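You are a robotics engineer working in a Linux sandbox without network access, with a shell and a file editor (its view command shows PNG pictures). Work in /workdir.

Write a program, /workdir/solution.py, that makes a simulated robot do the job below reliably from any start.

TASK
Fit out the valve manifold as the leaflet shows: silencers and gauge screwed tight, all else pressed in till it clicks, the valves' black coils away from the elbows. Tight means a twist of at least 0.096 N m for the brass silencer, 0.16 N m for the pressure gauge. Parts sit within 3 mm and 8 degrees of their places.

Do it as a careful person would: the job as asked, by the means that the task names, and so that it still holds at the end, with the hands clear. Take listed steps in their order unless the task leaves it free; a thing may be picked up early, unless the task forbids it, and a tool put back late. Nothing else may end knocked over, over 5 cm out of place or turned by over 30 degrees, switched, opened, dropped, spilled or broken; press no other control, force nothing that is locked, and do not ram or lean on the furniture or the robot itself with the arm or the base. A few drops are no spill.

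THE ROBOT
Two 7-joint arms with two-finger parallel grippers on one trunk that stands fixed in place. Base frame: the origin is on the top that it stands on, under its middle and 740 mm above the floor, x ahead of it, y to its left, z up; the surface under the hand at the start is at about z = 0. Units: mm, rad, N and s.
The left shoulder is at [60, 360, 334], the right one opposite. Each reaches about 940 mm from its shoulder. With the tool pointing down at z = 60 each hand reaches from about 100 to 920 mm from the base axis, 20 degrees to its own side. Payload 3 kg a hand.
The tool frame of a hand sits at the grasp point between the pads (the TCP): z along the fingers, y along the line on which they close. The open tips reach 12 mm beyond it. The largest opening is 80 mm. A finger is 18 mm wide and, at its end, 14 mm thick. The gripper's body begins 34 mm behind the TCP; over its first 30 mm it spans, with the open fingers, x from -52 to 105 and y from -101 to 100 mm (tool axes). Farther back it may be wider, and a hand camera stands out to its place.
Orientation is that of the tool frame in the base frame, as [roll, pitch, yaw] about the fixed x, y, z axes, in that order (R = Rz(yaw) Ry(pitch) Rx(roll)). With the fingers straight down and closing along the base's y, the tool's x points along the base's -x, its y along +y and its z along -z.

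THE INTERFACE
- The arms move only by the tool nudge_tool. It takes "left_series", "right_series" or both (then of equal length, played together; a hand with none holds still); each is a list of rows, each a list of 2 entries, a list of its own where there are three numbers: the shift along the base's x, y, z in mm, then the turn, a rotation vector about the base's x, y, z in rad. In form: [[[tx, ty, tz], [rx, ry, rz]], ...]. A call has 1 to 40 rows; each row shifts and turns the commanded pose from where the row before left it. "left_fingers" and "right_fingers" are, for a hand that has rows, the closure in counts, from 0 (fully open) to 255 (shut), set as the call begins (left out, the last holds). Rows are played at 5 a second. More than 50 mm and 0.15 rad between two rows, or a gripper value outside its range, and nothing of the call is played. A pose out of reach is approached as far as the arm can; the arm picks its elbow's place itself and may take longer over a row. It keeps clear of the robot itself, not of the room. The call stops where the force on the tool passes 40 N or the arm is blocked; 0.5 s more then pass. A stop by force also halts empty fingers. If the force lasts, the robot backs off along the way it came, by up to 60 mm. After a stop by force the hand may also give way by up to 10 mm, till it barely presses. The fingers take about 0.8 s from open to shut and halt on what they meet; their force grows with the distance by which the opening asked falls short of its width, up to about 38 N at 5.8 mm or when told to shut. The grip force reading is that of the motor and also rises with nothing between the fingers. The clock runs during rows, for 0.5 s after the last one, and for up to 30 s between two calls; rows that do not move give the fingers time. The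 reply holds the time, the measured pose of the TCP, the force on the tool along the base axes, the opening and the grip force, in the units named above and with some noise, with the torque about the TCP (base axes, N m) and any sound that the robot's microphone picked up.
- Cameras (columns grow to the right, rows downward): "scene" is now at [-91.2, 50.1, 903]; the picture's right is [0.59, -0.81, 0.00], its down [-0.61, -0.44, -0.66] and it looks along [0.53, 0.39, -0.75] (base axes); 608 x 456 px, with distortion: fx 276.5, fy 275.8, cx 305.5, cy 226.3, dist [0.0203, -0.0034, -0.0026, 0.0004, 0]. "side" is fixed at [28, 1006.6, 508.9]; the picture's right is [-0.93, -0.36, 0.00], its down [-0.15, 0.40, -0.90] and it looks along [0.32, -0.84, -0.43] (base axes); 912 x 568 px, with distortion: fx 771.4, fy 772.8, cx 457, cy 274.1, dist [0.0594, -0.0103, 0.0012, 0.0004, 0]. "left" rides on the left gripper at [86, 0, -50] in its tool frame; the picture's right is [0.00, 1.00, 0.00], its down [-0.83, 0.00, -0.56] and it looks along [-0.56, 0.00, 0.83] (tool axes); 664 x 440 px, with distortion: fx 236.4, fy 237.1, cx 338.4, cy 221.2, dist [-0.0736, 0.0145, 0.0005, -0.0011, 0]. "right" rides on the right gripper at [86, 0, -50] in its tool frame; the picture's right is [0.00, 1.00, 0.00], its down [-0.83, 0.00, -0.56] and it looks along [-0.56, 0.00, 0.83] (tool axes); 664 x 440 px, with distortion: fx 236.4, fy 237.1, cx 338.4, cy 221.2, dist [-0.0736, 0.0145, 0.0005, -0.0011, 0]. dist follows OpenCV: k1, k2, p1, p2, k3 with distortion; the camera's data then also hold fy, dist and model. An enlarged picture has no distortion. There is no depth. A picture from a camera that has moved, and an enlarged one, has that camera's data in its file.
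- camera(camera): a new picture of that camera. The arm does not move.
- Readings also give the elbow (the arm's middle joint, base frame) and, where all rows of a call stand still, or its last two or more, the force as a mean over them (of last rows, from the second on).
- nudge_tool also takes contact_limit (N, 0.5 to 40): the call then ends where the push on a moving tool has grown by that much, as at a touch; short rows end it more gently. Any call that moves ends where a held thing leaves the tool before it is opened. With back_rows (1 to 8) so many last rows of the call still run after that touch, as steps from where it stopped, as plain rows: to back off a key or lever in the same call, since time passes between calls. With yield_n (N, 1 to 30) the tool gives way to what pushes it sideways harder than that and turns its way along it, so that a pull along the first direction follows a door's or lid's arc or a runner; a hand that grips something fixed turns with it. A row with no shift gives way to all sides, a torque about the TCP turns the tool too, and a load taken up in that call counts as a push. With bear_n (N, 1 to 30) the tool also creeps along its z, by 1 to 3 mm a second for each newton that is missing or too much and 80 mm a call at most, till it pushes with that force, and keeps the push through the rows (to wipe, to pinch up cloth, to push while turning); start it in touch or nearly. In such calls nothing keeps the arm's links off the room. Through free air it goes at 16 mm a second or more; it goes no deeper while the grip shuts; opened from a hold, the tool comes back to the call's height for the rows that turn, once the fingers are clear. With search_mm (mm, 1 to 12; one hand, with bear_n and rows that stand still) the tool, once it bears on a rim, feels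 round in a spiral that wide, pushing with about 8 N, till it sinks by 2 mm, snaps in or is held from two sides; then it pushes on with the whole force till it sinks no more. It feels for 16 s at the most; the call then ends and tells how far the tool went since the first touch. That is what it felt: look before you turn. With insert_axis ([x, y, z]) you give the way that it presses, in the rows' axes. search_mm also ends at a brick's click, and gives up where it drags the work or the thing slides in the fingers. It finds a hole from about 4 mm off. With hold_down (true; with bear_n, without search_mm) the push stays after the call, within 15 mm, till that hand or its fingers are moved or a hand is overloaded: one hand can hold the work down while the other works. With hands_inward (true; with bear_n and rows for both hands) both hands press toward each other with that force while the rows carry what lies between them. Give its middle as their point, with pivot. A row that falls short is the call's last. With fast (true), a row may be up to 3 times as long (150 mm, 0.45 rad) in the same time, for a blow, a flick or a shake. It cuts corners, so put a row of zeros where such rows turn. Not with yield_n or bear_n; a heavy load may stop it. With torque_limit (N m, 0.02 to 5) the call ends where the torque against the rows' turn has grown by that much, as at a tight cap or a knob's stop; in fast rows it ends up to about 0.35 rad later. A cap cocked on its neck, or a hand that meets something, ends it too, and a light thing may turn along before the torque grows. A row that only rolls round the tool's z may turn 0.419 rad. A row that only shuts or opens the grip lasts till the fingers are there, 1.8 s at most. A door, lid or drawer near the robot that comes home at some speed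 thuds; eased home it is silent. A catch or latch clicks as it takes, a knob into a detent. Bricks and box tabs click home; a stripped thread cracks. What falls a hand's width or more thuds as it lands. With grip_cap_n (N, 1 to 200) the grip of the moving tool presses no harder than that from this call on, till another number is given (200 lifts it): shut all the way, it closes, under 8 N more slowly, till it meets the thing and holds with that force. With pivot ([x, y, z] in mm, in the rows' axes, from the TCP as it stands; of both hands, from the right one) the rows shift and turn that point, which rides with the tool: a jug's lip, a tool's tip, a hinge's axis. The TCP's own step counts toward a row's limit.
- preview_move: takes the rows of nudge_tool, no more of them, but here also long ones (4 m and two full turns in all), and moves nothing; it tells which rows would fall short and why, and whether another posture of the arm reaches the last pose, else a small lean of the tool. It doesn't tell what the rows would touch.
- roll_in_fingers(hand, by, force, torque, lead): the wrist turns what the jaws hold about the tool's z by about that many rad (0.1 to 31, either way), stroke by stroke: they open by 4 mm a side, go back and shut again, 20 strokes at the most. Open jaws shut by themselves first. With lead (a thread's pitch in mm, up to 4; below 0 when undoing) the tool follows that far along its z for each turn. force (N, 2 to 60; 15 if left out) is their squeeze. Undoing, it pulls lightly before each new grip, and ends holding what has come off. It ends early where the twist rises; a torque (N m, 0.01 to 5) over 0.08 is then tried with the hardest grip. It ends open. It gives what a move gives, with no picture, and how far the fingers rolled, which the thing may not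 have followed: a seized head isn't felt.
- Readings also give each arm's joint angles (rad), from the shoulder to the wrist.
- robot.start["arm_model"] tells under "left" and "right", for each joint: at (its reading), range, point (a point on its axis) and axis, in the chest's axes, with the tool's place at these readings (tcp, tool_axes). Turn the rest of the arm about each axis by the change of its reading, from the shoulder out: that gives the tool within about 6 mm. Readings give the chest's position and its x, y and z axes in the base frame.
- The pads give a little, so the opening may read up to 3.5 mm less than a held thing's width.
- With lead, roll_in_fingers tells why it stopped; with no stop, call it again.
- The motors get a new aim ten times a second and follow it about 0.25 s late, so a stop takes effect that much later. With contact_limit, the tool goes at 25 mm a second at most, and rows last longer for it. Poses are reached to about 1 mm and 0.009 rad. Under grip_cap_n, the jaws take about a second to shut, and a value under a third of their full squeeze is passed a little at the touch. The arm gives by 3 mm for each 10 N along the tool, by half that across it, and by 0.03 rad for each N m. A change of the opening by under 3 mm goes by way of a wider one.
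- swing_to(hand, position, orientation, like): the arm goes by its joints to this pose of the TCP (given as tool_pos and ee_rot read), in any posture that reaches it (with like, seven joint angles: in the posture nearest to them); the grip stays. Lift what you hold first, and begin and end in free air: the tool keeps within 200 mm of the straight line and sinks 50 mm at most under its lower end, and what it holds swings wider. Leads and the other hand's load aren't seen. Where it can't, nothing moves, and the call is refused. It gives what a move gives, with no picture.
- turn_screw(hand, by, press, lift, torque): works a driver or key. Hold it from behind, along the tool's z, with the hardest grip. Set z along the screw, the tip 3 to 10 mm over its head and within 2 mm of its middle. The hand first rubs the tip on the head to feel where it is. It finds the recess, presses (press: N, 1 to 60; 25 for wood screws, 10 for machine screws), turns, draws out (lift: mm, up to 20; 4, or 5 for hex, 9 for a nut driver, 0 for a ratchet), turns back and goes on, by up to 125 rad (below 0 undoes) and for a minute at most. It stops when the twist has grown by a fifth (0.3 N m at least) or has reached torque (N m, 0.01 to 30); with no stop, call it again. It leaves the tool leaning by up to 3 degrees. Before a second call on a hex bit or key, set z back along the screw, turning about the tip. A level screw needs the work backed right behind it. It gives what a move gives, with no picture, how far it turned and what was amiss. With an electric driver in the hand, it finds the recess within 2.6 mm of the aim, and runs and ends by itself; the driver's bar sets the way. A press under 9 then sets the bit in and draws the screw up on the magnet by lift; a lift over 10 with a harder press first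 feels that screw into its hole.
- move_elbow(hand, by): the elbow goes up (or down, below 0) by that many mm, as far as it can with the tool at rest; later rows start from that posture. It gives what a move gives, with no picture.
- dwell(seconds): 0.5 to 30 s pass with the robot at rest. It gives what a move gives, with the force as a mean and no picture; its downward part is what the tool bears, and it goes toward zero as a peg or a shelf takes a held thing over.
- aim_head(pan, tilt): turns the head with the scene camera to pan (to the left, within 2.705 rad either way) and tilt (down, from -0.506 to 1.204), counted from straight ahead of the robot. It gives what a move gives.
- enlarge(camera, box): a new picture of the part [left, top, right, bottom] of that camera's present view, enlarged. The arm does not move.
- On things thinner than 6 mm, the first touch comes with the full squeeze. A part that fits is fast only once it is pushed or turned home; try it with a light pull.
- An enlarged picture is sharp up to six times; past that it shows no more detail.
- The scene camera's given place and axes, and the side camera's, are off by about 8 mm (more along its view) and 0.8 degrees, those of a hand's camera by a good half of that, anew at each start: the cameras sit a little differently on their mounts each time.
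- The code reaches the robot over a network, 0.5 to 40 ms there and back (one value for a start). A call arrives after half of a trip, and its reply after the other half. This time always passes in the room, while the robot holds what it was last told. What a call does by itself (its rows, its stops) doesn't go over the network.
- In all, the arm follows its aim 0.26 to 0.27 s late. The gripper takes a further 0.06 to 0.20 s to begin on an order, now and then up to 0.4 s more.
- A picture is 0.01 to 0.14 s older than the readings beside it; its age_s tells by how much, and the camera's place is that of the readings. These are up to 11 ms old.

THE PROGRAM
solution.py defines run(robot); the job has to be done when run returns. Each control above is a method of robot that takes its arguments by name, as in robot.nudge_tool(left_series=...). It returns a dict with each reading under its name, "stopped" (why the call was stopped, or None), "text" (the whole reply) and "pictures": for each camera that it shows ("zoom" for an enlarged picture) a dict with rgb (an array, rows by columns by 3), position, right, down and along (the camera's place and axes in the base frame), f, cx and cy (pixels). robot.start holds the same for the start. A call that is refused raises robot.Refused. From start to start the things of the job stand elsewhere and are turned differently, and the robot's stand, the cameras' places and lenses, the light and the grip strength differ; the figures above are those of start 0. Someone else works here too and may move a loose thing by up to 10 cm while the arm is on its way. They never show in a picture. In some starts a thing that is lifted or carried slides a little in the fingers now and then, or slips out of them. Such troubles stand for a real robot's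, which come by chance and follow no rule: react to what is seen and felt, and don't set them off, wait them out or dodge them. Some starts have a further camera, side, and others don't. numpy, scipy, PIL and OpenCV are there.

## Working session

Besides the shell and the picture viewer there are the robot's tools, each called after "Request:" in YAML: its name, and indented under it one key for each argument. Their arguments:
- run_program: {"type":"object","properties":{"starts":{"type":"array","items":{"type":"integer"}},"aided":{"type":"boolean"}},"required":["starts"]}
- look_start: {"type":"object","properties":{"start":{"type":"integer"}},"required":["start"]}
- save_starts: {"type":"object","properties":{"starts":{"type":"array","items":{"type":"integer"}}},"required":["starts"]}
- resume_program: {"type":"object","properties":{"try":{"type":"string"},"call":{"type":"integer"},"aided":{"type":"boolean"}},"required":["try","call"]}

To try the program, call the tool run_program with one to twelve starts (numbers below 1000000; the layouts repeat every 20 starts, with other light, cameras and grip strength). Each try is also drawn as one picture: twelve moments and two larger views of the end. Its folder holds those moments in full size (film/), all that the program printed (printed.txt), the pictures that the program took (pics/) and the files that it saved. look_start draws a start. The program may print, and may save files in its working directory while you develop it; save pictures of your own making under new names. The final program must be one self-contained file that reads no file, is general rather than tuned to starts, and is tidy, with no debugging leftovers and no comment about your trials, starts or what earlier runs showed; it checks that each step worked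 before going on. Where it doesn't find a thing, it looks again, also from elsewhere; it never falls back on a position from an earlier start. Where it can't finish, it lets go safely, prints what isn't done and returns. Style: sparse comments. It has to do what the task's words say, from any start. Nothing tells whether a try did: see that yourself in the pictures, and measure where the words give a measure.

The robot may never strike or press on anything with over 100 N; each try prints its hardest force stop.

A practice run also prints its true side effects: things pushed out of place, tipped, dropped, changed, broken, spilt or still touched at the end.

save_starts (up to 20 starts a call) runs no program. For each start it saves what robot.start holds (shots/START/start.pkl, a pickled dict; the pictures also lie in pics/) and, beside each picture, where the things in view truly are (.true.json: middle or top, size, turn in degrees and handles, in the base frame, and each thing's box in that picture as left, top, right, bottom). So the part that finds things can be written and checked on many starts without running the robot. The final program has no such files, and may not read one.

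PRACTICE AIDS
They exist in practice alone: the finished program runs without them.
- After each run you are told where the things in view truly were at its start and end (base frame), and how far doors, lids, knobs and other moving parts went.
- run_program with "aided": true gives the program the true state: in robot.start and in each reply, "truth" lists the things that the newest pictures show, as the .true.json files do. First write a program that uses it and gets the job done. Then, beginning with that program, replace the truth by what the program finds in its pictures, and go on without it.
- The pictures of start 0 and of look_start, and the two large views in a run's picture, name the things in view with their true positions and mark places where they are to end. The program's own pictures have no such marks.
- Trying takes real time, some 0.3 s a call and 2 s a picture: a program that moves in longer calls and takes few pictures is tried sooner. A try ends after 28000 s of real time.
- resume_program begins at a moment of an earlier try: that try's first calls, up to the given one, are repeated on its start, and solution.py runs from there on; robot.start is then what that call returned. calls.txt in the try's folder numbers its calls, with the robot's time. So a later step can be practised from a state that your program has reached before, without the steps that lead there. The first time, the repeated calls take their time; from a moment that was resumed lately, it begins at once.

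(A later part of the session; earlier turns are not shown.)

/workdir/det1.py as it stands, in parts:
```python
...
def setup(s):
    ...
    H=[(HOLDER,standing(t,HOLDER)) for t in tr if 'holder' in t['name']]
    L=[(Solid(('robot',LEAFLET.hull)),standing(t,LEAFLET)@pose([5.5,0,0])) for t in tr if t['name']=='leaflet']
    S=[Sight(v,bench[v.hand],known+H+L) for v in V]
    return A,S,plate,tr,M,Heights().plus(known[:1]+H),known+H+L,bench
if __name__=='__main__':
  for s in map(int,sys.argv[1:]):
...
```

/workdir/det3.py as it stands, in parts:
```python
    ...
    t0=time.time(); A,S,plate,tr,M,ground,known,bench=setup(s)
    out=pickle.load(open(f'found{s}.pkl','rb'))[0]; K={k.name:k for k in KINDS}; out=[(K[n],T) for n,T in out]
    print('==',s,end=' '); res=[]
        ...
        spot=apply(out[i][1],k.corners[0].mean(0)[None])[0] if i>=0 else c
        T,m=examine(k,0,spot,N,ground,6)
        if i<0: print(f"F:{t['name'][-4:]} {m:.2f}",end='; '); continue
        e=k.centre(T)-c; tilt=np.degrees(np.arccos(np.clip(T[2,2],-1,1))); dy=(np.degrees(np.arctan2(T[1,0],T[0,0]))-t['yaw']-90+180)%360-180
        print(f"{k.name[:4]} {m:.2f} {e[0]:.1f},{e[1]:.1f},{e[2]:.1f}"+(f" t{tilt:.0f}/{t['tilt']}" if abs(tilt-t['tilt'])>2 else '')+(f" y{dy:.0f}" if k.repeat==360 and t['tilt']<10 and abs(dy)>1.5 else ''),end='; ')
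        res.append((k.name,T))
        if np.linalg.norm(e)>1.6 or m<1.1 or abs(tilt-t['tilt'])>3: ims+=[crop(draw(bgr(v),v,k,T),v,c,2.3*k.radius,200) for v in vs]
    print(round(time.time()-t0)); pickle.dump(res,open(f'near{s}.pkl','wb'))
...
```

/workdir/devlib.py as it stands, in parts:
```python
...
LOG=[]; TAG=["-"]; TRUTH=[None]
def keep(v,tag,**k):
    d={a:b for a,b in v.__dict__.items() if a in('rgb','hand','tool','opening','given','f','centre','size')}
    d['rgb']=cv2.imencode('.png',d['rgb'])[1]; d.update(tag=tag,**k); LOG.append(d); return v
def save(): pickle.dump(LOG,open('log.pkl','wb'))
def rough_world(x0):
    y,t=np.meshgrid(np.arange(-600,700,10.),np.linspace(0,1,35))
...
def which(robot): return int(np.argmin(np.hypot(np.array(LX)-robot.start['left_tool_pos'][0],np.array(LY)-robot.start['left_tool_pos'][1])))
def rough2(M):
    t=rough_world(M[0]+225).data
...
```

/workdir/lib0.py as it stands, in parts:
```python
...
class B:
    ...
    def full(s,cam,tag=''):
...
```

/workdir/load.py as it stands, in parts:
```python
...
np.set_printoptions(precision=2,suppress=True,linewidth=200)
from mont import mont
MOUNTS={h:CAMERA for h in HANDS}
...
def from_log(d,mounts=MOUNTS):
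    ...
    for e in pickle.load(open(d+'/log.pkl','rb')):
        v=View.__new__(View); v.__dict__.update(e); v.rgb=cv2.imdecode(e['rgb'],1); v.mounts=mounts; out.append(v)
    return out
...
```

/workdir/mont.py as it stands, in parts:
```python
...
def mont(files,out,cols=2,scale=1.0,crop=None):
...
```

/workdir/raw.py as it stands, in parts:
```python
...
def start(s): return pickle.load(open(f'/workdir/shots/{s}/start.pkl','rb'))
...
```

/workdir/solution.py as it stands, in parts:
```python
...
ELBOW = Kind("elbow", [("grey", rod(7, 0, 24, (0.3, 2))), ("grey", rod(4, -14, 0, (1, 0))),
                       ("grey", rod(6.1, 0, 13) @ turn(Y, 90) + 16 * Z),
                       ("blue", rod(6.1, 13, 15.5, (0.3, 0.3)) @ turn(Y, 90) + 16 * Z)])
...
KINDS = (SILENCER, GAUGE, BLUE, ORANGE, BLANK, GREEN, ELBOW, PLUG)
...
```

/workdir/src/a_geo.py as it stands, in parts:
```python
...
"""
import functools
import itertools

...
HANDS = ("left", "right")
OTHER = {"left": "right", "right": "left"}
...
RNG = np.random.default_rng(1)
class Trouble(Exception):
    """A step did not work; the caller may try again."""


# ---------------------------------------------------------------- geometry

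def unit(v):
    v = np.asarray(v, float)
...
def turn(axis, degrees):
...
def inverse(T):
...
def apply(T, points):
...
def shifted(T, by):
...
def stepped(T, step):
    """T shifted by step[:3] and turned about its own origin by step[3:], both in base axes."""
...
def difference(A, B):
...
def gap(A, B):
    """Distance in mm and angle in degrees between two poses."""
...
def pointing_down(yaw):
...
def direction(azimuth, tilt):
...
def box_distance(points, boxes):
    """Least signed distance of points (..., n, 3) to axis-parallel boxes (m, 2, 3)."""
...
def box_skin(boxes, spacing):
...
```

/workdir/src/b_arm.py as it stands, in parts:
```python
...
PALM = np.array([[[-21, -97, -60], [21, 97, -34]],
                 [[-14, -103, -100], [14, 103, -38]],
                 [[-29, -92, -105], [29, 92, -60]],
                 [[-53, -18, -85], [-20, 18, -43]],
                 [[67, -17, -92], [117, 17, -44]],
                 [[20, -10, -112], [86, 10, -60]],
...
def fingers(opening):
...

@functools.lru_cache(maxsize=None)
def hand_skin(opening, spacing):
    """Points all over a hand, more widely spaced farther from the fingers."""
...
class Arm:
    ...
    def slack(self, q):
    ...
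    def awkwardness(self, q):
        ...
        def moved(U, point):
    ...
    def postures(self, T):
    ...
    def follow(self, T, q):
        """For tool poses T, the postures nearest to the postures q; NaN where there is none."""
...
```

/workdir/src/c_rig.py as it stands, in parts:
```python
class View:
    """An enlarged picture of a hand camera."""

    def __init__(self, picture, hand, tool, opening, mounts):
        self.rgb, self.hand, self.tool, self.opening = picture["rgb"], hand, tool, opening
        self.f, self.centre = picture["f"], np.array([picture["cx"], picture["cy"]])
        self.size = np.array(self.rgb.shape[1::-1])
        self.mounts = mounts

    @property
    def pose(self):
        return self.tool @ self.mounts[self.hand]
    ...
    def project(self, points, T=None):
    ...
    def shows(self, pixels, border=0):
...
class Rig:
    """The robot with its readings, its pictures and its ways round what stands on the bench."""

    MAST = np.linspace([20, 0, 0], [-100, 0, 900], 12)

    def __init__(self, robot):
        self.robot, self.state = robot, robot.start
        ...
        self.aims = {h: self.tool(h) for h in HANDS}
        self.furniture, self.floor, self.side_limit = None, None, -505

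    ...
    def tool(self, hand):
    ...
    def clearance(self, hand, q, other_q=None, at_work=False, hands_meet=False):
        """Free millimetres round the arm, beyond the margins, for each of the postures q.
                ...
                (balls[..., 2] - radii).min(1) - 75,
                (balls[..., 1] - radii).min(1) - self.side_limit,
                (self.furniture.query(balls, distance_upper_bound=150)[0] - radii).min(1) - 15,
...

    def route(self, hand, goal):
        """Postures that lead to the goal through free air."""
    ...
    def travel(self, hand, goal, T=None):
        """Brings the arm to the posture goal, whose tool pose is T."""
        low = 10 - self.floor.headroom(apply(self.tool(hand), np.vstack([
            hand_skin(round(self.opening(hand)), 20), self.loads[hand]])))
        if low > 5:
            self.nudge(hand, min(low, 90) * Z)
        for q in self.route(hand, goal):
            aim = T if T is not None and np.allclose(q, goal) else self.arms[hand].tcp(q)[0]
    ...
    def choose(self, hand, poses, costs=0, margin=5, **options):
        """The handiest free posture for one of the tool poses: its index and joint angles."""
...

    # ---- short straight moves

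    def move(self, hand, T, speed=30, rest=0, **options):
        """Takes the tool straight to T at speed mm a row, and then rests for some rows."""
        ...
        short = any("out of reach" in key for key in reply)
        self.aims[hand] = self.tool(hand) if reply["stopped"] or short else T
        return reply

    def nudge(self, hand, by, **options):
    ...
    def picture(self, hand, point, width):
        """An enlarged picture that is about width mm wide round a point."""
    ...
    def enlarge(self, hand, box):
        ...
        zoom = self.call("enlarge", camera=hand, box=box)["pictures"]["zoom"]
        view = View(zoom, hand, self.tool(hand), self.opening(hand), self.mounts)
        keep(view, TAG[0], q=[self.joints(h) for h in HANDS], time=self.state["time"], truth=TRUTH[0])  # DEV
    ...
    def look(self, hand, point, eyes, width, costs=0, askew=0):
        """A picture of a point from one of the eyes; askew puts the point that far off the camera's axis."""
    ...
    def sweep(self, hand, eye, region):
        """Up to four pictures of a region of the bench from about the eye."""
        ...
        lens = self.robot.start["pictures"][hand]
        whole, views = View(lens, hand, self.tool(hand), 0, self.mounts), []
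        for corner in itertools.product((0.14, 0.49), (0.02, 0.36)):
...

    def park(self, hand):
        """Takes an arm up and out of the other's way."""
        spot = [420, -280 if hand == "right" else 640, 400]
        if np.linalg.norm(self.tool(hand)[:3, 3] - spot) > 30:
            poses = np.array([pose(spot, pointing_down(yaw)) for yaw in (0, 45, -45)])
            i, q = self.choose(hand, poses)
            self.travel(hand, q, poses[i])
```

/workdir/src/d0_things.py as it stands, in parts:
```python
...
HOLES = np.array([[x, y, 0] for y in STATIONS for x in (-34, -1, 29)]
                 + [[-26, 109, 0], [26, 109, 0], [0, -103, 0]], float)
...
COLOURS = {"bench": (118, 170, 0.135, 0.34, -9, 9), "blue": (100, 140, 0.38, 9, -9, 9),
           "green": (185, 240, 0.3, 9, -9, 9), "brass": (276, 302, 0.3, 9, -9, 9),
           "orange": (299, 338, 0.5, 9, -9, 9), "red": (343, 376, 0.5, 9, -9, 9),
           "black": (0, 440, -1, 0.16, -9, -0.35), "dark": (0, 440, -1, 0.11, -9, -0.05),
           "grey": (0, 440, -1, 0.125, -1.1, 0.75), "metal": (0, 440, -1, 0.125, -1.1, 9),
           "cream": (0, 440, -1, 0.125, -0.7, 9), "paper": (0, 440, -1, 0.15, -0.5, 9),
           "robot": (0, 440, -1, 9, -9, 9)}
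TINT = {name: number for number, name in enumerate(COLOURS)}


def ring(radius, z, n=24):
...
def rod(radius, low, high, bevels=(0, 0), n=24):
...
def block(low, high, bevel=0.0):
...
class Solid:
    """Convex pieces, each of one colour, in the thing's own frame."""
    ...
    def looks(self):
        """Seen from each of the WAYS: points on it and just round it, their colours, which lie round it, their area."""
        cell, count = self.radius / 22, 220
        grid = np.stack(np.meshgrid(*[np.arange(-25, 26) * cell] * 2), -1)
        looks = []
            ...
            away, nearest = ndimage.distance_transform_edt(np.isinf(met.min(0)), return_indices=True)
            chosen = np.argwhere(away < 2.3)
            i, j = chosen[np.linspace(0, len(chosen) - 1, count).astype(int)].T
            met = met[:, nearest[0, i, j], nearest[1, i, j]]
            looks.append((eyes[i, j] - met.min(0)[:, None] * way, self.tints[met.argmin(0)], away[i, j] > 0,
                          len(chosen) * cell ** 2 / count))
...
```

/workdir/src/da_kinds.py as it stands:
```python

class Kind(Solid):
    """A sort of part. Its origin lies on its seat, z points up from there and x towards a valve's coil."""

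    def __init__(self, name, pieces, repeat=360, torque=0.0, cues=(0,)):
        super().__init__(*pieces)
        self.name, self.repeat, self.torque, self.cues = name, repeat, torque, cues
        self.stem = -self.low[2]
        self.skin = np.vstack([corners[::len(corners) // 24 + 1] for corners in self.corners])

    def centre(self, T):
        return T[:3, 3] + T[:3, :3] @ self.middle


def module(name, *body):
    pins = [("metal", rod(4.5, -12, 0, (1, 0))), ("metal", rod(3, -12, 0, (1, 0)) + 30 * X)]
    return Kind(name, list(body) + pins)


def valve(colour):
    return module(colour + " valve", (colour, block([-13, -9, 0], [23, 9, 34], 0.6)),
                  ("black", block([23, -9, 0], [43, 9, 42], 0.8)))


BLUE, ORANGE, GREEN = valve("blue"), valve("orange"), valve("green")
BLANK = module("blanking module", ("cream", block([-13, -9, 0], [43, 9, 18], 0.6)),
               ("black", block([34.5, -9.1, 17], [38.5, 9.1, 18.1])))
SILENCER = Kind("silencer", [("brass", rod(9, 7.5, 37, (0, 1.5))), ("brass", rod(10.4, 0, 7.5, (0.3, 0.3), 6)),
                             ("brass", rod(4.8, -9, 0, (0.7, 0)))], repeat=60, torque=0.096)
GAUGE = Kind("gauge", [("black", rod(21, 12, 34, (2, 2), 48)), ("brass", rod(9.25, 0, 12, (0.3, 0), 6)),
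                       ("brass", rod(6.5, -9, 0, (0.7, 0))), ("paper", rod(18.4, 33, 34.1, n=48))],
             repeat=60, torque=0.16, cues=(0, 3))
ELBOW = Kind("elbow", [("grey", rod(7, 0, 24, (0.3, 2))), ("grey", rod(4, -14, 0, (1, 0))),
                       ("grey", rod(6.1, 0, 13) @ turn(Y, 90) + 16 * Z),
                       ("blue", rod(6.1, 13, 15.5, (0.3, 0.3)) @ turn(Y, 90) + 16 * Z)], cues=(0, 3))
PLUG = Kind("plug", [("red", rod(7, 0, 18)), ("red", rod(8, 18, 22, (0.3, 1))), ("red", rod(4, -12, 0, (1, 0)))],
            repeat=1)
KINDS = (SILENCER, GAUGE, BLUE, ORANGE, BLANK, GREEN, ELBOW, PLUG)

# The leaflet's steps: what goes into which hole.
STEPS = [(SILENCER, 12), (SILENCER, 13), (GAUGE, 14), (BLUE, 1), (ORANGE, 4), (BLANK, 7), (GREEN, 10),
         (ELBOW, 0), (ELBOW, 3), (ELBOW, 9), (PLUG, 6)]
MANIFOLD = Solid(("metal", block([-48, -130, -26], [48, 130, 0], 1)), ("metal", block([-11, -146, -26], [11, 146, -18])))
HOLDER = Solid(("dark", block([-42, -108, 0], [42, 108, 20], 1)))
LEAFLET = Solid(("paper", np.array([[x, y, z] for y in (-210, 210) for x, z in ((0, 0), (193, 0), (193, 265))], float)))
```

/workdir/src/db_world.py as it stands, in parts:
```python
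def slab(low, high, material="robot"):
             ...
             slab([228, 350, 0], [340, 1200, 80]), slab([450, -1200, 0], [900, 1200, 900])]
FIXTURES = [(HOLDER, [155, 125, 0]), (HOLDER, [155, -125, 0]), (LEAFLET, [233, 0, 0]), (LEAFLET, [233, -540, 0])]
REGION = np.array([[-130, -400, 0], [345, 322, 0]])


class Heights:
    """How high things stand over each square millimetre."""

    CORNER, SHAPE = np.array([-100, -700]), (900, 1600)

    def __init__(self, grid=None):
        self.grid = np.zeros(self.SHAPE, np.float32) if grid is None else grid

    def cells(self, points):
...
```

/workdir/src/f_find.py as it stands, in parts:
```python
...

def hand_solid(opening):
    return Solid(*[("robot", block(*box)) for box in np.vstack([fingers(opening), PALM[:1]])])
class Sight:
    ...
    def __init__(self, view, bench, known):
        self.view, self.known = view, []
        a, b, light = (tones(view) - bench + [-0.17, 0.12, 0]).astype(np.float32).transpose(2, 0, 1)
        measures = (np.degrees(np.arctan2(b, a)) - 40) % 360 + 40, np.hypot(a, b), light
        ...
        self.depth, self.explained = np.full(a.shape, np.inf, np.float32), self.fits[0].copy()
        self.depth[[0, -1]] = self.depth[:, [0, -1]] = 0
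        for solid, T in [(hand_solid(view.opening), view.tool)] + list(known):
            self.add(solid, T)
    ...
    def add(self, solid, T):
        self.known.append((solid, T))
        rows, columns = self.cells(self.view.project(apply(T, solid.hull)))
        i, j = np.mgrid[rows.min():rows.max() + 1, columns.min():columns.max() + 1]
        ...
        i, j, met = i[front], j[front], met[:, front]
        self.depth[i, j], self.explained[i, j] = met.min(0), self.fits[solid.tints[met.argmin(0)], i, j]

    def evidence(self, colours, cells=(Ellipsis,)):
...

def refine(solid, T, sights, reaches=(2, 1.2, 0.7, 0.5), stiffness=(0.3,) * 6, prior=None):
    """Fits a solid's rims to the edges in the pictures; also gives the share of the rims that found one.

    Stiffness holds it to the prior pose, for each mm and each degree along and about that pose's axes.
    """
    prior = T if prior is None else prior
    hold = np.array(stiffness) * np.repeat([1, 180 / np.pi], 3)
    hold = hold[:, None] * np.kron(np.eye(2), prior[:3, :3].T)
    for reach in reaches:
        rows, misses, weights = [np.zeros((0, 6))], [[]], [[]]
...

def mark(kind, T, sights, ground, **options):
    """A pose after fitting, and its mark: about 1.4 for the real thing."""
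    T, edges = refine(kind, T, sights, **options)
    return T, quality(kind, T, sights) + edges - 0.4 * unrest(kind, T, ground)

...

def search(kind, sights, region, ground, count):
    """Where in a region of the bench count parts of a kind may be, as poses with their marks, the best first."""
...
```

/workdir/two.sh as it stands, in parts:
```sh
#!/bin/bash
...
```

View /workdir/v/n20.png

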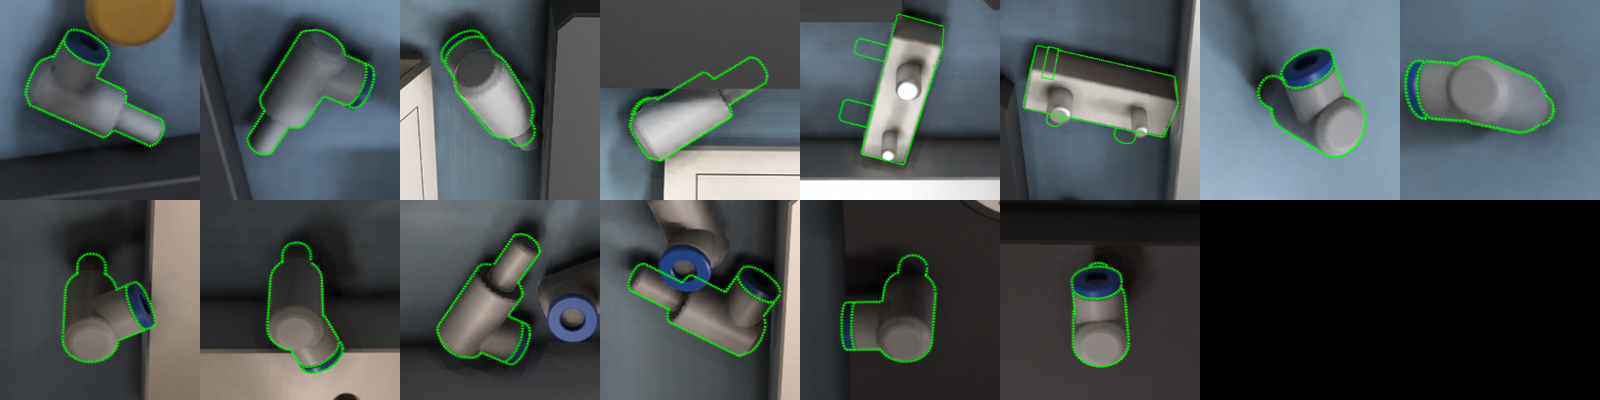

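View /workdir/v/n29.png

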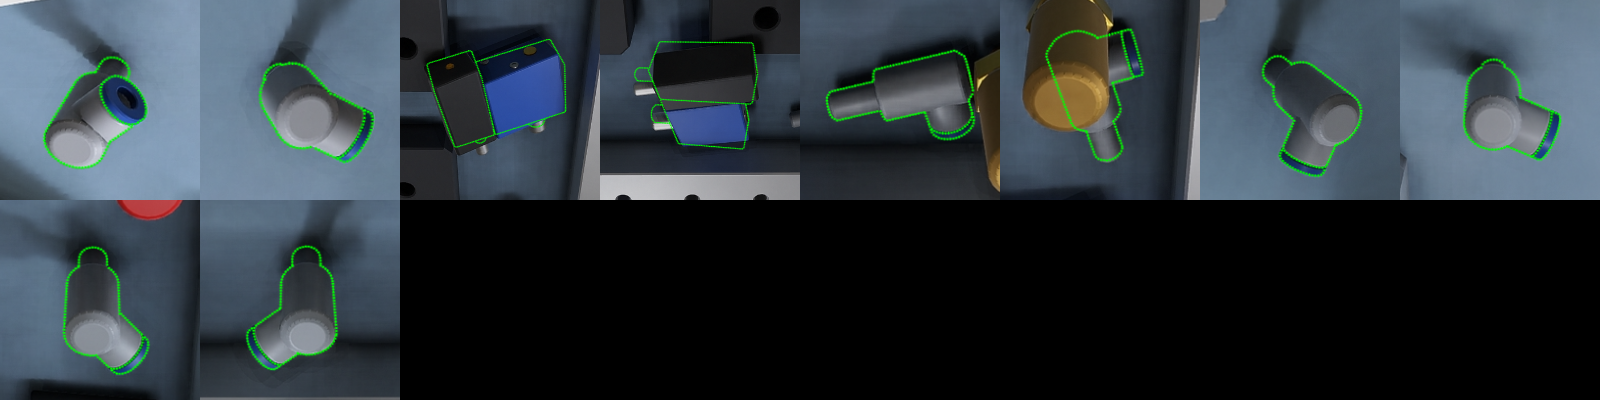

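```bash
cd /workdir; python - <<'E'
s=open('src/d0_things.py').read()
s=s.replace('''np.arange(-25, 26)''','''np.arange(-28, 29)''')
s=s.replace('''            chosen = np.argwhere(away < 2.3)
''','''            met = met[:, nearest[0], nearest[1]]
            chosen = np.argwhere(away < np.where(np.isin(self.tints[met.argmin(0)], VIVID), 4.5, 2.3))
''').replace('''            met = met[:, nearest[0, i, j], nearest[1, i, j]]
''','''            met = met[:, i, j]
''').replace("self.radius / 22, 220","self.radius / 22, 240")
s=s.replace('''TINT = {name: number for number, name in enumerate(COLOURS)}
''','''TINT = {name: number for number, name in enumerate(COLOURS)}
VIVID = [TINT[name] for name in ("green", "brass", "orange", "red")]
''')
open('src/d0_things.py','w').write(s)
s=open('src/f_find.py').read()
s=s.replace('''def search(''','''def polish(kind, T, sights, ground):
    """Tries the poses that look much the same, and those close by."""
    body = pose(kind.corners[0].mean(0))
    best = mark(kind, T, sights, ground)
    for a, b in itertools.product((0, 90, 180, 270), (0, 180)):
        twin = T @ body @ pose(R=turn(X, a) @ turn(Z, b)) @ inverse(body)
        if unlike(kind, T, twin) and quality(kind, twin, sights) > quality(kind, T, sights) - 0.3:
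            best = max(best, mark(kind, twin, sights, ground), key=lambda f: f[1])
    for _ in range(4 if best[0][2, 2] > 0.998 else 16):
        near = stepped(best[0] @ body, RNG.normal(0, [1, 1, 1.5, 0.12, 0.12, 0.08])) @ inverse(body)
        best = max(best, mark(kind, near, sights, ground), key=lambda f: f[1])
    return best


def search(''')
open('src/f_find.py','w').write(s)
s=open('det3.py').read()
s=s.replace("T,m=examine(k,0,spot,N,ground,6)","T,m=polish(k,examine(k,0,spot,N,ground,5)[0],N,ground)")
s=s.replace('''        print(f"{k.name[:4]} {m:.2f}''','''        if np.linalg.norm(e)>1.2+(k is ELBOW) or m<1.3 or abs(tilt-t['tilt'])>2 or t['tilt']: print(f"{k.name[:4]} {m:.2f}''')
s=s.replace("if np.linalg.norm(e)>1.6 or","if np.linalg.norm(e)>2.3 or")
open('det3.py','w').write(s)
E
./two.sh det3.py "20 21 22 25 28" "29 32 33 34 37"
```

```text
== 20 sile 1.51 -0.2,0.0,-1.3; elbo 1.78 -1.3,1.3,-1.1; elbo 1.19 0.2,1.2,-0.3 y-7; F:ller 0.62; F:ange 0.71; F: cam 0.57; 28
== 21 elbo 1.53 0.7,-0.5,-0.7; F:ller 0.49; F:ange 0.74; 25
== 22 elbo 1.65 0.8,0.9,-0.5; blan 1.33 -0.1,0.4,-0.4; plug 1.70 -0.9,-0.2,-0.1 t90/86; gaug 1.60 0.1,-0.6,-0.4; sile 1.72 1.1,-0.1,-0.4; F:ller 0.85; F:ange 0.76; 28
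== 25 plug 1.61 -0.3,0.2,-1.3; blue 1.47 -0.4,0.3,-1.3; elbo 1.67 -1.0,-1.1,-1.4; elbo 1.39 -0.4,0.1,0.2; gaug 1.57 0.1,0.1,-0.1; sile 1.39 -0.4,0.0,-1.4; F:ller 0.58; F:ange 0.78; 25
== 28 blue 1.72 -0.3,0.1,-0.2; sile 1.67 -0.8,-0.1,-0.3; elbo 1.52 2.0,0.5,0.1; F:ller 0.57; F:ange 0.70; 25
== 29 gaug 1.66 -0.6,-0.5,0.2; elbo 1.26 -1.1,0.1,0.1; F:ller 0.53; F:ange 0.75; 27
== 32 plug 1.65 -0.3,-0.2,0.1; elbo 1.58 -0.1,0.4,-0.6; gaug 1.76 -0.3,-0.3,-0.2 t3/0; F:ller 0.55; F:ange 0.86; 24
== 33 oran 1.51 -0.6,0.3,-0.4; elbo 1.75 0.0,-0.6,-0.8; F:ller 0.61; F:ange 0.73; 26
== 34 oran 1.20 -1.1,-0.1,-0.9; blue 1.60 -0.2,-0.3,-0.5; elbo 1.49 -1.5,-0.7,-1.0; F:ller 0.59; F:ange 0.77; 23
== 37 gree 1.78 -0.1,0.1,-0.8; gaug 1.77 -0.2,-0.5,-1.4; F:ller 0.57; F:ange 0.79; 24
Traceback (most recent call last):
  File "/workdir/det3.py", line 20, in <module>
    mont(ims,f'v/n{sys.argv[1]}.png',8)
    ~~~~^^^^^^^^^^^^^^^^^^^^^^^^^^^^^^^
  File "/workdir/mont.py", line 9, in mont
    h=max(i.shape[0] for i in ims); w=max(i.shape[1] for i in ims)
ValueError: max() iterable argument is empty
```

```bash
cd /workdir; python - <<'E'
s=open('src/f_find.py').read()
s=s.replace('''        self.depth[i, j], self.explained[i, j] = met.min(0), self.fits[solid.tints[met.argmin(0)], i, j]
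''','''        self.depth[i, j], self.behind[i, j] = met.min(0), solid.tints[met.argmin(0)]
        self.explained[i, j] = self.fits[self.behind[i, j], i, j]
''')
s=s.replace('''        self.depth[[0, -1]]''','''        self.behind = np.zeros(a.shape, np.uint8)
        self.depth[[0, -1]]''')
s=s.replace("        self.view, self.known = view, []\n","        self.view = view\n").replace("        self.known.append((solid, T))\n","")
s+='''

def clutter(sights, region):
    """The heights of all else that stands on the bench, and where the bench has been seen to be bare."""
    (left, near), (right, far) = region[:, :2].astype(int) // 2 * 2
    grid = np.stack(np.mgrid[left:right:2, near:far:2, 5:62:7], -1).astype(np.float32)
    plain, odd = np.zeros((2,) + grid.shape[:3])
    for sight in sights:
        cells = sight.cells(sight.view.project(grid))
        seen = (grid - sight.view.pose[:3, 3]) @ sight.view.pose[:3, 2] < sight.depth[cells]
        seen &= sight.behind[cells] != TINT["robot"]
        plain += seen * (sight.explained[cells] > 0.3)
        odd += seen * (sight.explained[cells] <= 0.3)
    filled = ndimage.binary_opening(odd > 5 * plain, np.ones((3, 3, 1)))
    levels = np.cumprod(filled, axis=2).sum(2)
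    maps = Heights(), Heights()
    for heights, values in zip(maps, (np.where(levels > 1, 7 * levels + 3, 0), plain[..., 0] > 0)):
        i, j = heights.cells(np.array([left, near]))
        heights.grid[i:i + right - left, j:j + far - near] = np.kron(values, np.ones((2, 2)))
    return maps
'''
open('src/f_find.py','w').write(s)
E
cat > det4.py <<'E'
from det1 import *
ims=[]
for s in map(int,sys.argv[1:]):
    A,S,plate,tr,M,ground,known,bench=setup(s)
    K={k.name:k for k in KINDS}; out=[(K[n],T) for n,T in pickle.load(open(f'near{s}.pkl','rb'))]
    t0=time.time()
    S=[Sight(v,bench[v.hand],known+out) for v in A if v.tag=='sweep']
    t1=time.time(); C,B=clutter(S,M+REGION+[[0,-100,0],[0,0,0]]); print(s,round(t1-t0),round(time.time()-t1))
    H=Heights().plus(known+out); i,j=H.cells(M+[-140,-510,0]); w=np.s_[i:i+500,j:j+850]
    im=np.dstack([B.grid[w]*70,np.clip(H.grid[w]*3,0,200),C.grid[w]*4]).astype(np.uint8); ims.append(im)
    pickle.dump((C.grid,B.grid),open(f'clut{s}.pkl','wb'))
mont(ims,f'v/n{sys.argv[1]}.png',3,0.6)
E
./two.sh det4.py "20 21 22 25 28" "29 32 33 34 37"; python mont.py v/a.png 1 1 v/n20.png v/n29.png
```

```text
20 4 5
21 3 4
22 4 6
25 3 4
28 3 4
29 3 5
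32 3 4
33 4 4
34 3 4
37 3 4
```

View /workdir/v/a.png

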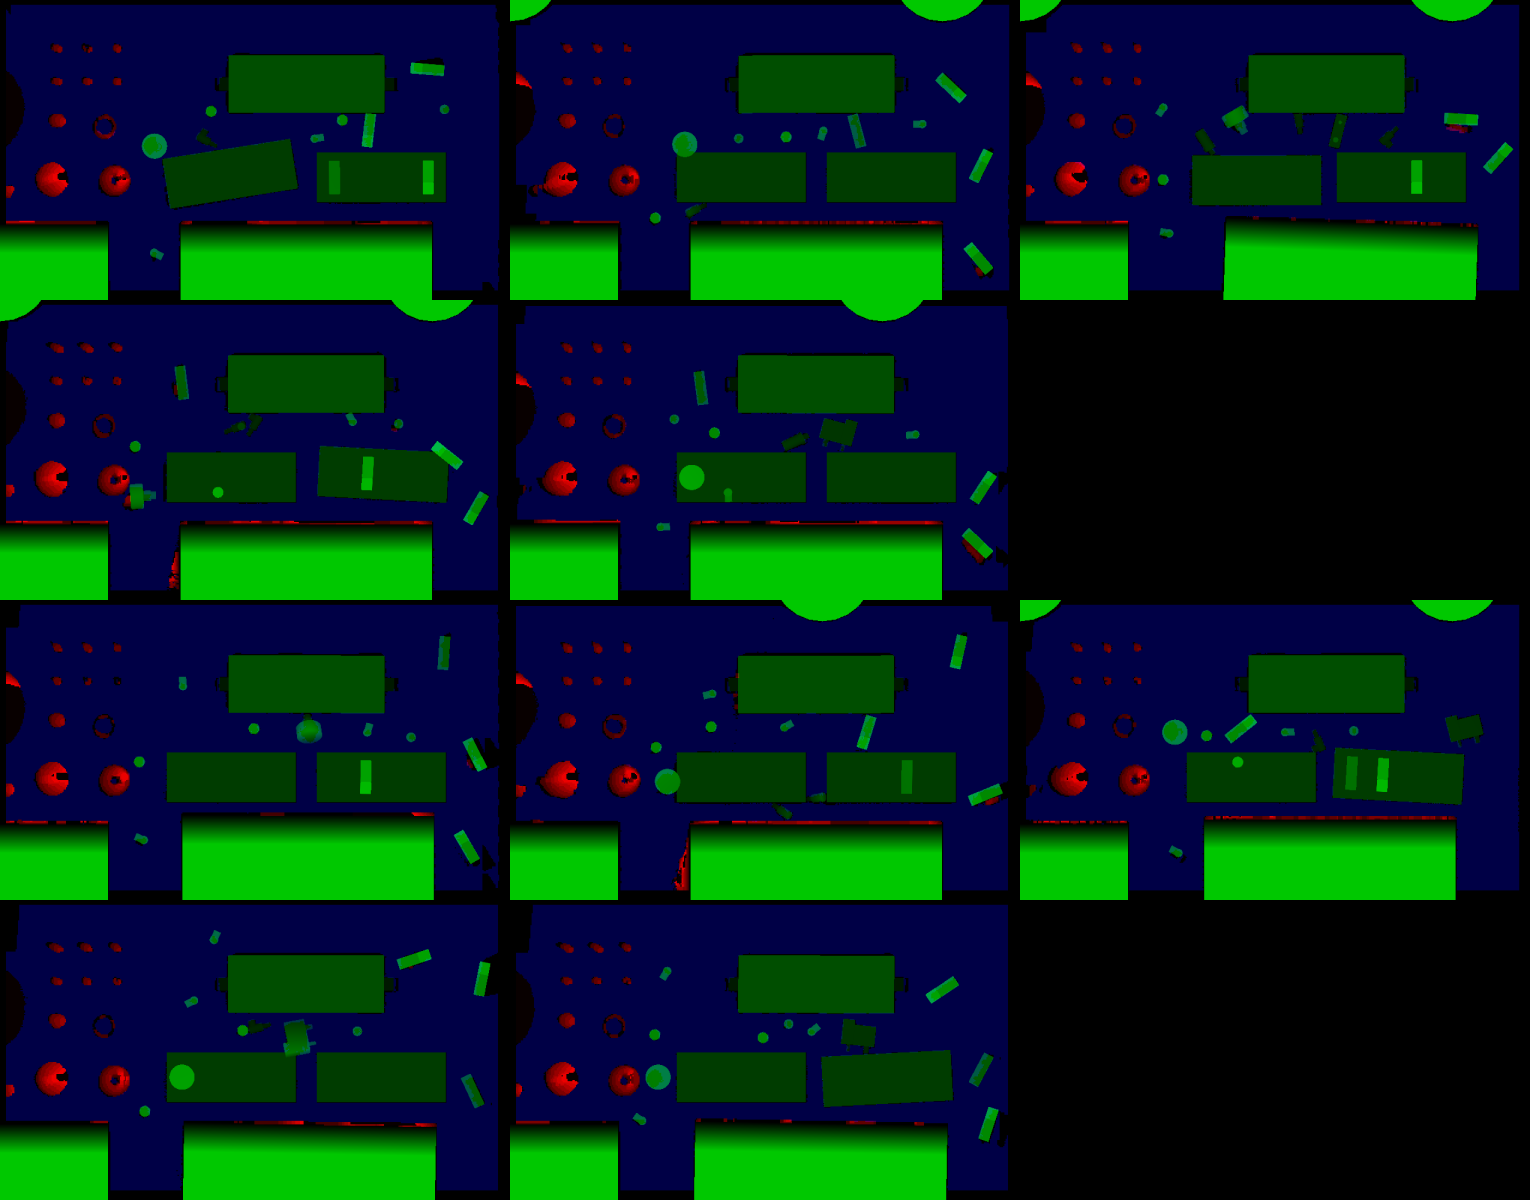

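```bash
cd /workdir
cat m9.py; ls runs/016_start12 runs/015_start4 runs/017_start27; tail -30 runs/016_start12/printed.txt | cut -c1-260
```

```text
def start_world():
    return cKDTree(box_skin([[[100,-600,0],[520,900,55]],[[520,-600,0],[700,900,100]],[[600,-600,0],[700,900,270]],[[690,-600,0],[700,900,900]]],12))
def park(rig,h):
    Ts=np.array([pose([400,-280 if h=='right' else 620,400],pointing_down(y)) for y in(0,45,-45)]); i,q=rig.choose(h,Ts); rig.travel(h,q,Ts[i])
def counts(w): return int(round(255*(1-w/80)))
def run(robot):
  try:
    t0=time.time(); rig=Rig(robot); rig.obstacles=start_world(); h='right'; s=which(robot)
    M=np.array([MAN[s][0]+5,MAN[s][1],26.])
    tr=[t for t in robot.start['truth']]
    for k in HANDS: rig.nudge(k,[0,0,370-rig.tool(k)[2,3]])
    park(rig,'left')
    def st(tag,T=None):
        r=rig.state; print(tag,r['time'],rig.tool(h)[:3,3] if T is None else difference(T,rig.tool(h))*[1,1,1,57,57,57],rig.force(h),r[h+'_wrist_torque'],rig.opening(h),r['stopped'],[(k,str(v)[:90]) for k,v in r.items() if k not in robot.start and k!='text' and 'mean' not in k and 'allow' not in k and 'stopped' not in k])
    def go(p,yaws,drop):
        Ts=np.array([pose(p,pointing_down(y)) for y in yaws]); arm=rig.arms[h]
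        i,q=arm.postures(shifted(Ts,[0,0,drop])); q1=q
        for d in(drop/2,0,-15):
            q1=arm.follow(shifted(Ts[i],[0,0,d]),q1); ok=np.isfinite(q1[:,0]); i,q,q1=i[ok],q[ok],q1[ok]
        c=arm.awkwardness(q)+arm.awkwardness(q1)+100*(np.minimum(rig.clearance(h,q,at_work=True),rig.clearance(h,q1,at_work=True))<2)
        k=c.argmin(); print('q',c[k].round(1),q[k],q1[k])
        rig.travel(h,q[k],shifted(Ts[i[k]],[0,0,drop])); return Ts[i[k]]
    def fingers_(w): rig.nudge(h,[0,0,0],rest=0,**{h+'_fingers':counts(w)})
    def down(T,limit=8):
        rig.move(h,T,contact_limit=limit); st('down',T)
    def see(p):
        TAG[0]='x'; rig.picture(h,p,110); print([(t['name'],t['centre'],t.get('yaw'),t.get('tilt')) for t in TRUTH[0] if np.linalg.norm(np.array(t['centre'])-p)<40])
    jobs=[('blue valve',[-1,63],12,31,18,0),('elbow connector',[-34,63],14,21,14,0),('stop plug',[-34,-9],12,19,14,0)]
    for n,hole,stem,gz,w,tq in jobs:
        c=[t for t in tr if t['name']==n and not t.get('tilt')]
        if not c: print('no',n); continue
        t=min(c,key=lambda t:abs(t['centre'][1]-100)); print('==',n,t['centre'],t['yaw'])
        foot=t['centre'][2]-t['size'][2]/2; p=np.array([*t['centre'][:2],foot+stem+gz]); off=0
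        yaws=[0,45,-45,90,-90,135,-135,180]; 
        if 'valve' in n or 'elbow' in n: yaws=[t['yaw']+90,t['yaw']-90]
        if 'elbow' in n: p+=turn(Z,t['yaw']+90)@[4.25,0,0]
        if 'valve' in n: p+=turn(Z,t['yaw']+90)@[-6,0,0]
        fingers_(w+16); T=go(p,yaws,70); down(T)
        fingers_(0); st('shut',T); G=rig.tool(h)
        rig.nudge(h,[0,0,70],rest=2); see(rig.tool(h)[:3,3])
        q=M+[hole[0]+9*('valve' in n),hole[1],gz+stem+3]
        if not tq and 'plug' not in n: yaws=[np.degrees(np.arctan2(-G[1,0],-G[0,0]))-t['yaw']-90]
        if 'plug' in n: yaws=[0,180]
        T=go(q,yaws,50); down(T); T=shifted(T,[0,0,-stem-3])
        if tq:
            r=rig.nudge(h,[0,0,0],rest=10,bear_n=8,search_mm=4); st('search',T)
            for k in range(4):
                r=rig.call('roll_in_fingers',hand=h,by=30,force=15,torque=tq*0.125,lead=1.0); st('roll',T); see(rig.tool(h)[:3,3])
                if r['stopped']: break
        else:
            r=rig.nudge(h,[0,0,-stem-1],speed=3,rest=2); st('in',T)
            for k in range(9):
                r=rig.nudge(h,[0,0,-1.5],speed=1.5,rest=3); st('push',T)
                if rig.force(h)[2]>25 or r.get('heard'): break
            rig.move(h,rig.tool(h),rest=2); st('relax',T)
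        fingers_(w+4); st('open',T); rig.nudge(h,[0,0,60]); see(q-[0,0,30])
    P=np.array([380,100,330.]); rig.nudge(h,[0,0,100])
    for tilt in(0,20):
      A=pose(P,np.array([-Z,X,Y]).T@np.eye(3)); A=pose(P,np.array([-Z,-X,Y]).T); A[:3,1]=np.cross(A[:3,2],A[:3,0])
      A=pose(P,turn(X,tilt)@A[:3,:3]); i,q=rig.choose('right',A[None],margin=-10); rig.travel('right',q,A); fingers_(14)
      B=pose(P+[0,0,90],np.array([Y,X,-Z]).T); rig.nudge('left',[0,0,0],left_fingers=counts(26)); i,q=rig.choose('left',B[None],hands_meet=True,margin=-10); rig.travel('left',q,B)
      t=robot.preview_move(left_series=[[[0,0,-2],[0,0,0]]]*40)['text']; print(t[:20],t[t.find('(row'):][:150])
      r=rig.nudge('left',[0,0,-68],speed=4,contact_limit=5); h='left'; st('meet',shifted(B,[0,0,-90])); h='right'
      rig.picture('right',P,150); rig.picture('left',P,150); rig.nudge('left',[0,0,100])
  finally: save()
runs/015_start4:
calls.txt
film
film.png
log.pkl
pics
printed.txt
solution.py

runs/016_start12:
calls.txt
film
film.png
log.pkl
pics
printed.txt
solution.py

runs/017_start27:
calls.txt
film
film.png
log.pkl
pics
printed.txt
solution.py
rough [250.35 349.45  26.  ] 13
plate [250.06 350.15  26.61] 0.04 0.367 118 63.0 26
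plate [250.08 350.2   26.7 ] 0.03 0.367 118 63.0 26
222
```

```bash
cd /workdir; python - <<'E'
s=open('src/da_kinds.py').read()
a=s.index('class Kind'); b=s.index('KINDS = ')
s=s[:a]+'''class Kind(Solid):
    """A sort of part. Its origin lies on its seat, z points up from there and x towards a valve's coil.

    A hold is the axis that the fingers close along (None round a shaft), the box between them, and a cost.
    """

    def __init__(self, name, pieces, holds, repeat=360, torque=0.0, cues=(0,)):
        super().__init__(*pieces)
        self.name, self.holds, self.repeat, self.torque, self.cues = name, holds, repeat, torque, cues
        self.stem = -self.low[2]
        self.skin = np.vstack([corners[::len(corners) // 24 + 1] for corners in self.corners])

    def centre(self, T):
        return T[:3, 3] + T[:3, :3] @ self.middle


def shaft(radius, low, high, cost=0.0):
    return None, [-radius, -radius, low], [radius, radius, high], cost


def module(name, height, pieces, upright_hold):
    pins = [("metal", rod(4.5, -12, 0, (1, 0))), ("metal", rod(3, -12, 0, (1, 0)) + 30 * X)]
    body = [-13, -9, 0], [43, 9, height]
    return Kind(name, pieces + pins, [(Y, *body, 0), (X, *body, 0.4), upright_hold])


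def valve(colour):
    return module(colour + " valve", 34, [(colour, block([-13, -9, 0], [23, 9, 34], 0.6)),
                                          ("black", block([23, -9, 0], [43, 9, 42], 0.8))],
                  (Z, [-5, -5, -12], [5, 5, 34.5], 3))


BLUE, ORANGE, GREEN = valve("blue"), valve("orange"), valve("green")
BLANK = module("blanking module", 18, [("cream", block([-13, -9, 0], [43, 9, 18], 0.6)),
                                       ("black", block([34.5, -9.1, 17], [38.5, 9.1, 18.1]))],
               (Z, [7, -9, 0], [24.5, 9, 18], 1.5))
SILENCER = Kind("silencer", [("brass", rod(9, 7.5, 37, (0, 1.5))), ("brass", rod(10.4, 0, 7.5, (0.3, 0.3), 6)),
                             ("brass", rod(4.8, -9, 0, (0.7, 0)))],
                [shaft(9, 8, 36), shaft(10.4, 0, 8, 0.8)], repeat=60, torque=0.096)
GAUGE = Kind("gauge", [("black", rod(21, 12, 34, (2, 2), 48)), ("brass", rod(9.25, 0, 12, (0.3, 0), 6)),
                       ("brass", rod(6.5, -9, 0, (0.7, 0))), ("paper", rod(18.4, 33, 34.1, n=48))],
             [shaft(21, 14, 32), shaft(9.25, 0, 12, 1.5)], repeat=60, torque=0.16, cues=(0, 3))
ELBOW = Kind("elbow", [("grey", rod(7, 0, 24, (0.3, 2))), ("grey", rod(4, -14, 0, (1, 0))),
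                       ("grey", rod(6.1, 0, 13) @ turn(Y, 90) + 16 * Z),
                       ("blue", rod(6.1, 13, 15.5, (0.3, 0.3)) @ turn(Y, 90) + 16 * Z)],
             [shaft(7, 0, 22), shaft(4, -13, 0, 1.5), (X, [-15.5, -5, 11], [7, 5, 21], 1)], cues=(0, 3))
PLUG = Kind("plug", [("red", rod(7, 0, 18)), ("red", rod(8, 18, 22, (0.3, 1))), ("red", rod(4, -12, 0, (1, 0)))],
            [shaft(7, 0, 18), shaft(8, 8, 22), shaft(4, -11, 0, 1.5)], repeat=1)
'''+s[b:]
open('src/da_kinds.py','w').write(s)

s=open('src/f_find.py').read()
s=s.replace('''        plain += seen''','''        seen &= sight.evidence(TINT["black"], cells) < 0.3
        plain += seen''')
s=s.replace('''def refine(solid, T, sights, reaches=(2, 1.2, 0.7, 0.5), stiffness=(0.3,) * 6, prior=None):''','''def refine(solid, T, sights, reaches=(2, 1.2, 0.7, 0.5), stiffness=(0.3,) * 6, axes=np.eye(3)):''')
s=s.replace('''    Stiffness holds it to the prior pose, for each mm and each degree along and about that pose's axes.
    """
    prior = T if prior is None else prior
    hold = np.array(stiffness) * np.repeat([1, 180 / np.pi], 3)
    hold = hold[:, None] * np.kron(np.eye(2), prior[:3, :3].T)
''','''    Stiffness holds it to the given pose, for each mm along and each degree about the axes.
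    """
    prior = T
    hold = np.array(stiffness) * np.repeat([1, 180 / np.pi], 3)
    hold = hold[:, None] * np.kron(np.eye(2), axes.T)
''')
s=s.replace('''    return T, quality(kind, T, sights) + edges - 0.4 * unrest(kind, T, ground)''','''    return T, quality(kind, T, sights) + edges - (0.4 * unrest(kind, T, ground) if ground else 0)''')
s=s.replace('''def mark(kind, T, sights, ground, **options):''','''def mark(kind, T, sights, ground=None, **options):''')
s=s.replace('''        for solid, T in [(hand_solid(view.opening), view.tool)] + list(known):''','''        for solid, T in [(hand_solid(round(opening)), T) for opening, T in view.hands] + list(known):''')
s=s.replace('''def hand_solid(opening):''','''@functools.lru_cache(maxsize=None)
def hand_solid(opening):''')
s=s.replace('''def search(''','''def fit_held(kind, expected, sights, tool):
    """The pose of a part between the fingers, with its mark; it may have slid or swung in them."""
    axes, spun = tool[:3, :3], kind.repeat == 60
    guesses = [expected @ pose(R=turn(Z, yaw)) for yaw in ((0, 20, 40) if spun else (0,))]
    firm = max((mark(kind, T, sights, stiffness=(0.7, 1.5, 0.7, 1, 1, 0.7), axes=axes) for T in guesses),
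               key=lambda f: f[1])
    swung = np.array([tool @ pose(R=turn(Y, angle)) @ inverse(tool) @ firm[0] for angle in (0, 0, 15, -15, 40, -40)])
    loose = distinct(kind, [firm[0], *climb(kind, swung, sights, (3, 3, 3, 4, 4, 4))])[:4]
    loose = max((mark(kind, T, sights, stiffness=(0.2, 0.5, 0.2, 0.3, 0.1, 0.3), axes=axes) for T in loose),
                key=lambda f: f[1])
    DEBUG("   held", firm[1], loose[1], local(expected, firm[0], axes), local(expected, loose[0], axes))  # DEV
    return loose if loose[1] > firm[1] + 0.06 else firm


def search(''')
open('src/f_find.py','w').write(s)

s=open('src/c_rig.py').read()
s=s.replace('''    """An enlarged picture of a hand camera."""

    def __init__(self, picture, hand, tool, opening, mounts):
        self.rgb, self.hand, self.tool, self.opening = picture["rgb"], hand, tool, opening
''','''    """An enlarged picture of a hand camera."""

    def __init__(self, picture, hand, rig):
        self.rgb, self.hand, self.tool, self.mounts = picture["rgb"], hand, rig.tool(hand), rig.mounts
        self.hands = [(rig.opening(h), rig.tool(h)) for h in HANDS]
''').replace('''        self.mounts = mounts

    @property''','''
    @property''')
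s=s.replace("View(zoom, hand, self.tool(hand), self.opening(hand), self.mounts)","View(zoom, hand, self)").replace("View(lens, hand, self.tool(hand), 0, self.mounts)","View(lens, hand, self)")
s=s.replace("self.furniture, self.floor, self.side_limit = None, None, -505","self.furniture, self.floor, self.parked = None, None, {}")
s=s.replace("(balls[..., 1] - radii).min(1) - self.side_limit,","(balls[..., 1] - radii).min(1) - self.SIDE_WALL,")
s=s.replace("    MAST = np.linspace([20, 0, 0], [-100, 0, 900], 12)\n","    MAST = np.linspace([20, 0, 0], [-100, 0, 900], 12)\n    SIDE_WALL = -505\n")
a=s.index("    def park(")
s=s[:a]+'''    def park(self, hand):
        """Takes an arm up and out of the other's way."""
        if hand not in self.parked:
            spot = [420, -280 if hand == "right" else 640, 400]
            self.parked[hand] = self.choose(hand, np.array([pose(spot, pointing_down(a)) for a in (0, 45, -45)]))[1]
        if gap(self.tool(hand), self.arms[hand].tcp(self.parked[hand])[0])[0] > 30:
            self.travel(hand, self.parked[hand])
'''
s=s.replace('''        low = 10 - self.floor.headroom(apply(self.tool(hand), np.vstack([
            hand_skin(round(self.opening(hand)), 20), self.loads[hand]])))
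        if low > 5:
            self.nudge(hand, min(low, 90) * Z)
''','''        low = self.too_low(self.tool(hand), self.opening(hand), self.loads[hand])
        if low > 5:
            self.nudge(hand, min(low, 90) * Z)
''')
s=s.replace('''    def route(self''','''    def too_low(self, T, opening, load=np.zeros((0, 3))):
        """By how much a hand at T is under the height from which it can travel."""
        return 12 - self.floor.headroom(apply(T, np.vstack([hand_skin(round(opening), 20), load])))

    def route(self''')
s=s.replace('''    # ---- short straight moves
''','''    def reach(self, hand, path, other_q=None, **options):
        """A posture from which the arm can follow a short path of tool poses: its cost and joint angles."""
        arm = self.arms[hand]
        other_q = self.parked[OTHER[hand]] if other_q is None else other_q
        q = arm.postures(path[0][None])[1][:, None]
        for T in path[1:]:
            q = q[np.isfinite(q[:, -1, 0])]
            if len(q):
                q = np.concatenate([q, arm.follow(np.tile(T, (len(q), 1, 1)), q[:, -1])[:, None]], 1)
        q = q[(arm.slack(q) > 0.1).all((1, 2))]
        costs = arm.awkwardness(q).max(1) + 2 * np.maximum(np.abs(q[:, -1] - q[:, 0]).max(1) - 0.5, 0)
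        order = np.argsort(costs)
        for batch in (order[:4], order[4::3]):
            if len(batch):
                free = self.clearance(hand, q[batch].reshape(-1, 7), other_q, at_work=True, **options)
                free = free.reshape(len(batch), -1).min(1)
                total = np.where(free > 1, costs[batch] + np.maximum(15 - free, 0) / 10, np.inf)
                if np.isfinite(total.min()):
                    return total.min(), q[batch[total.argmin()], 0]
        return np.inf, None

    # ---- short straight moves
''')
s=s.replace('''        self.aims[hand] = self.tool(hand) if reply["stopped"] or short else T
        return reply
''','''        self.aims[hand] = self.tool(hand) if reply["stopped"] or short or "bear_n" in options else T
        return reply

    def go(self, hand, T, **options):
        """A straight move that should meet nothing."""
        reply = self.move(hand, T, **options)
        if reply["stopped"] or gap(self.tool(hand), T)[0] > 4:
            raise Trouble(f"the hand did not get there: {reply['stopped']}")

    def set_fingers(self, hand, opening):
        self.nudge(hand, np.zeros(3), **{hand + "_fingers": int(np.clip(round(255 * (1 - opening / 80)), 0, 255))})
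''')
open('src/c_rig.py','w').write(s)
E
cat > src/g_world.py <<'E'


# ---------------------------------------------------------------- what is where

class Part:
    """Its pose is None while it is held; hole is the manifold's hole that it stands in."""

    def __init__(self, kind, T):
        self.kind, self.pose, self.hole, self.moves = kind, T, None, 0


class World:
    """All that has been seen on the bench, and the ways of looking for it."""

    def __init__(self, rig):
        self.rig, self.parts, self.tones = rig, [], {}
        self.plate = self.site = self.fixed = self.ground = self.base = self.bare = None

    def things(self, but=()):
        return [(part.kind, part.pose) for part in self.parts if part.pose is not None and part not in but]

    def loose(self, kind=None):
        return [p for p in self.parts if p.hole is None and p.pose is not None and kind in (None, p.kind)]

    def missing(self, kind):
        return sum(k is kind for k, _ in STEPS) - sum(part.kind is kind for part in self.parts)

    def seat(self, hole):
        return self.plate @ pose(HOLES[hole])

    def sight(self, view, but=()):
        return Sight(view, self.tones[view.hand], self.fixed + self.things(but))

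    def assume(self, heights):
        self.base = heights
        self.rig.furniture = heights.surface()
        self.update()

    def update(self):
        """Travel keeps above what is known, and above any part that may have been moved unseen."""
        self.rig.floor = Heights(np.maximum(self.base.plus(self.things()).widened(15).grid, 55))

    # ---- the first look round

    def begin(self):
        rig = self.rig
        self.assume(Heights().plus([(slab([x, -700, 0], [800, 900, z]), np.eye(4)) for x, z in UNSEEN]))
        for hand in HANDS:
            rig.nudge(hand, (370 - rig.tool(hand)[2, 3]) * Z, **{hand + "_fingers": 0})
        for hand in HANDS:
            rig.park(hand)
        views = []
        for x, y in itertools.product((380, 300, 460), (230, 50, 350, 140, -80)):
            with contextlib.suppress(Trouble):
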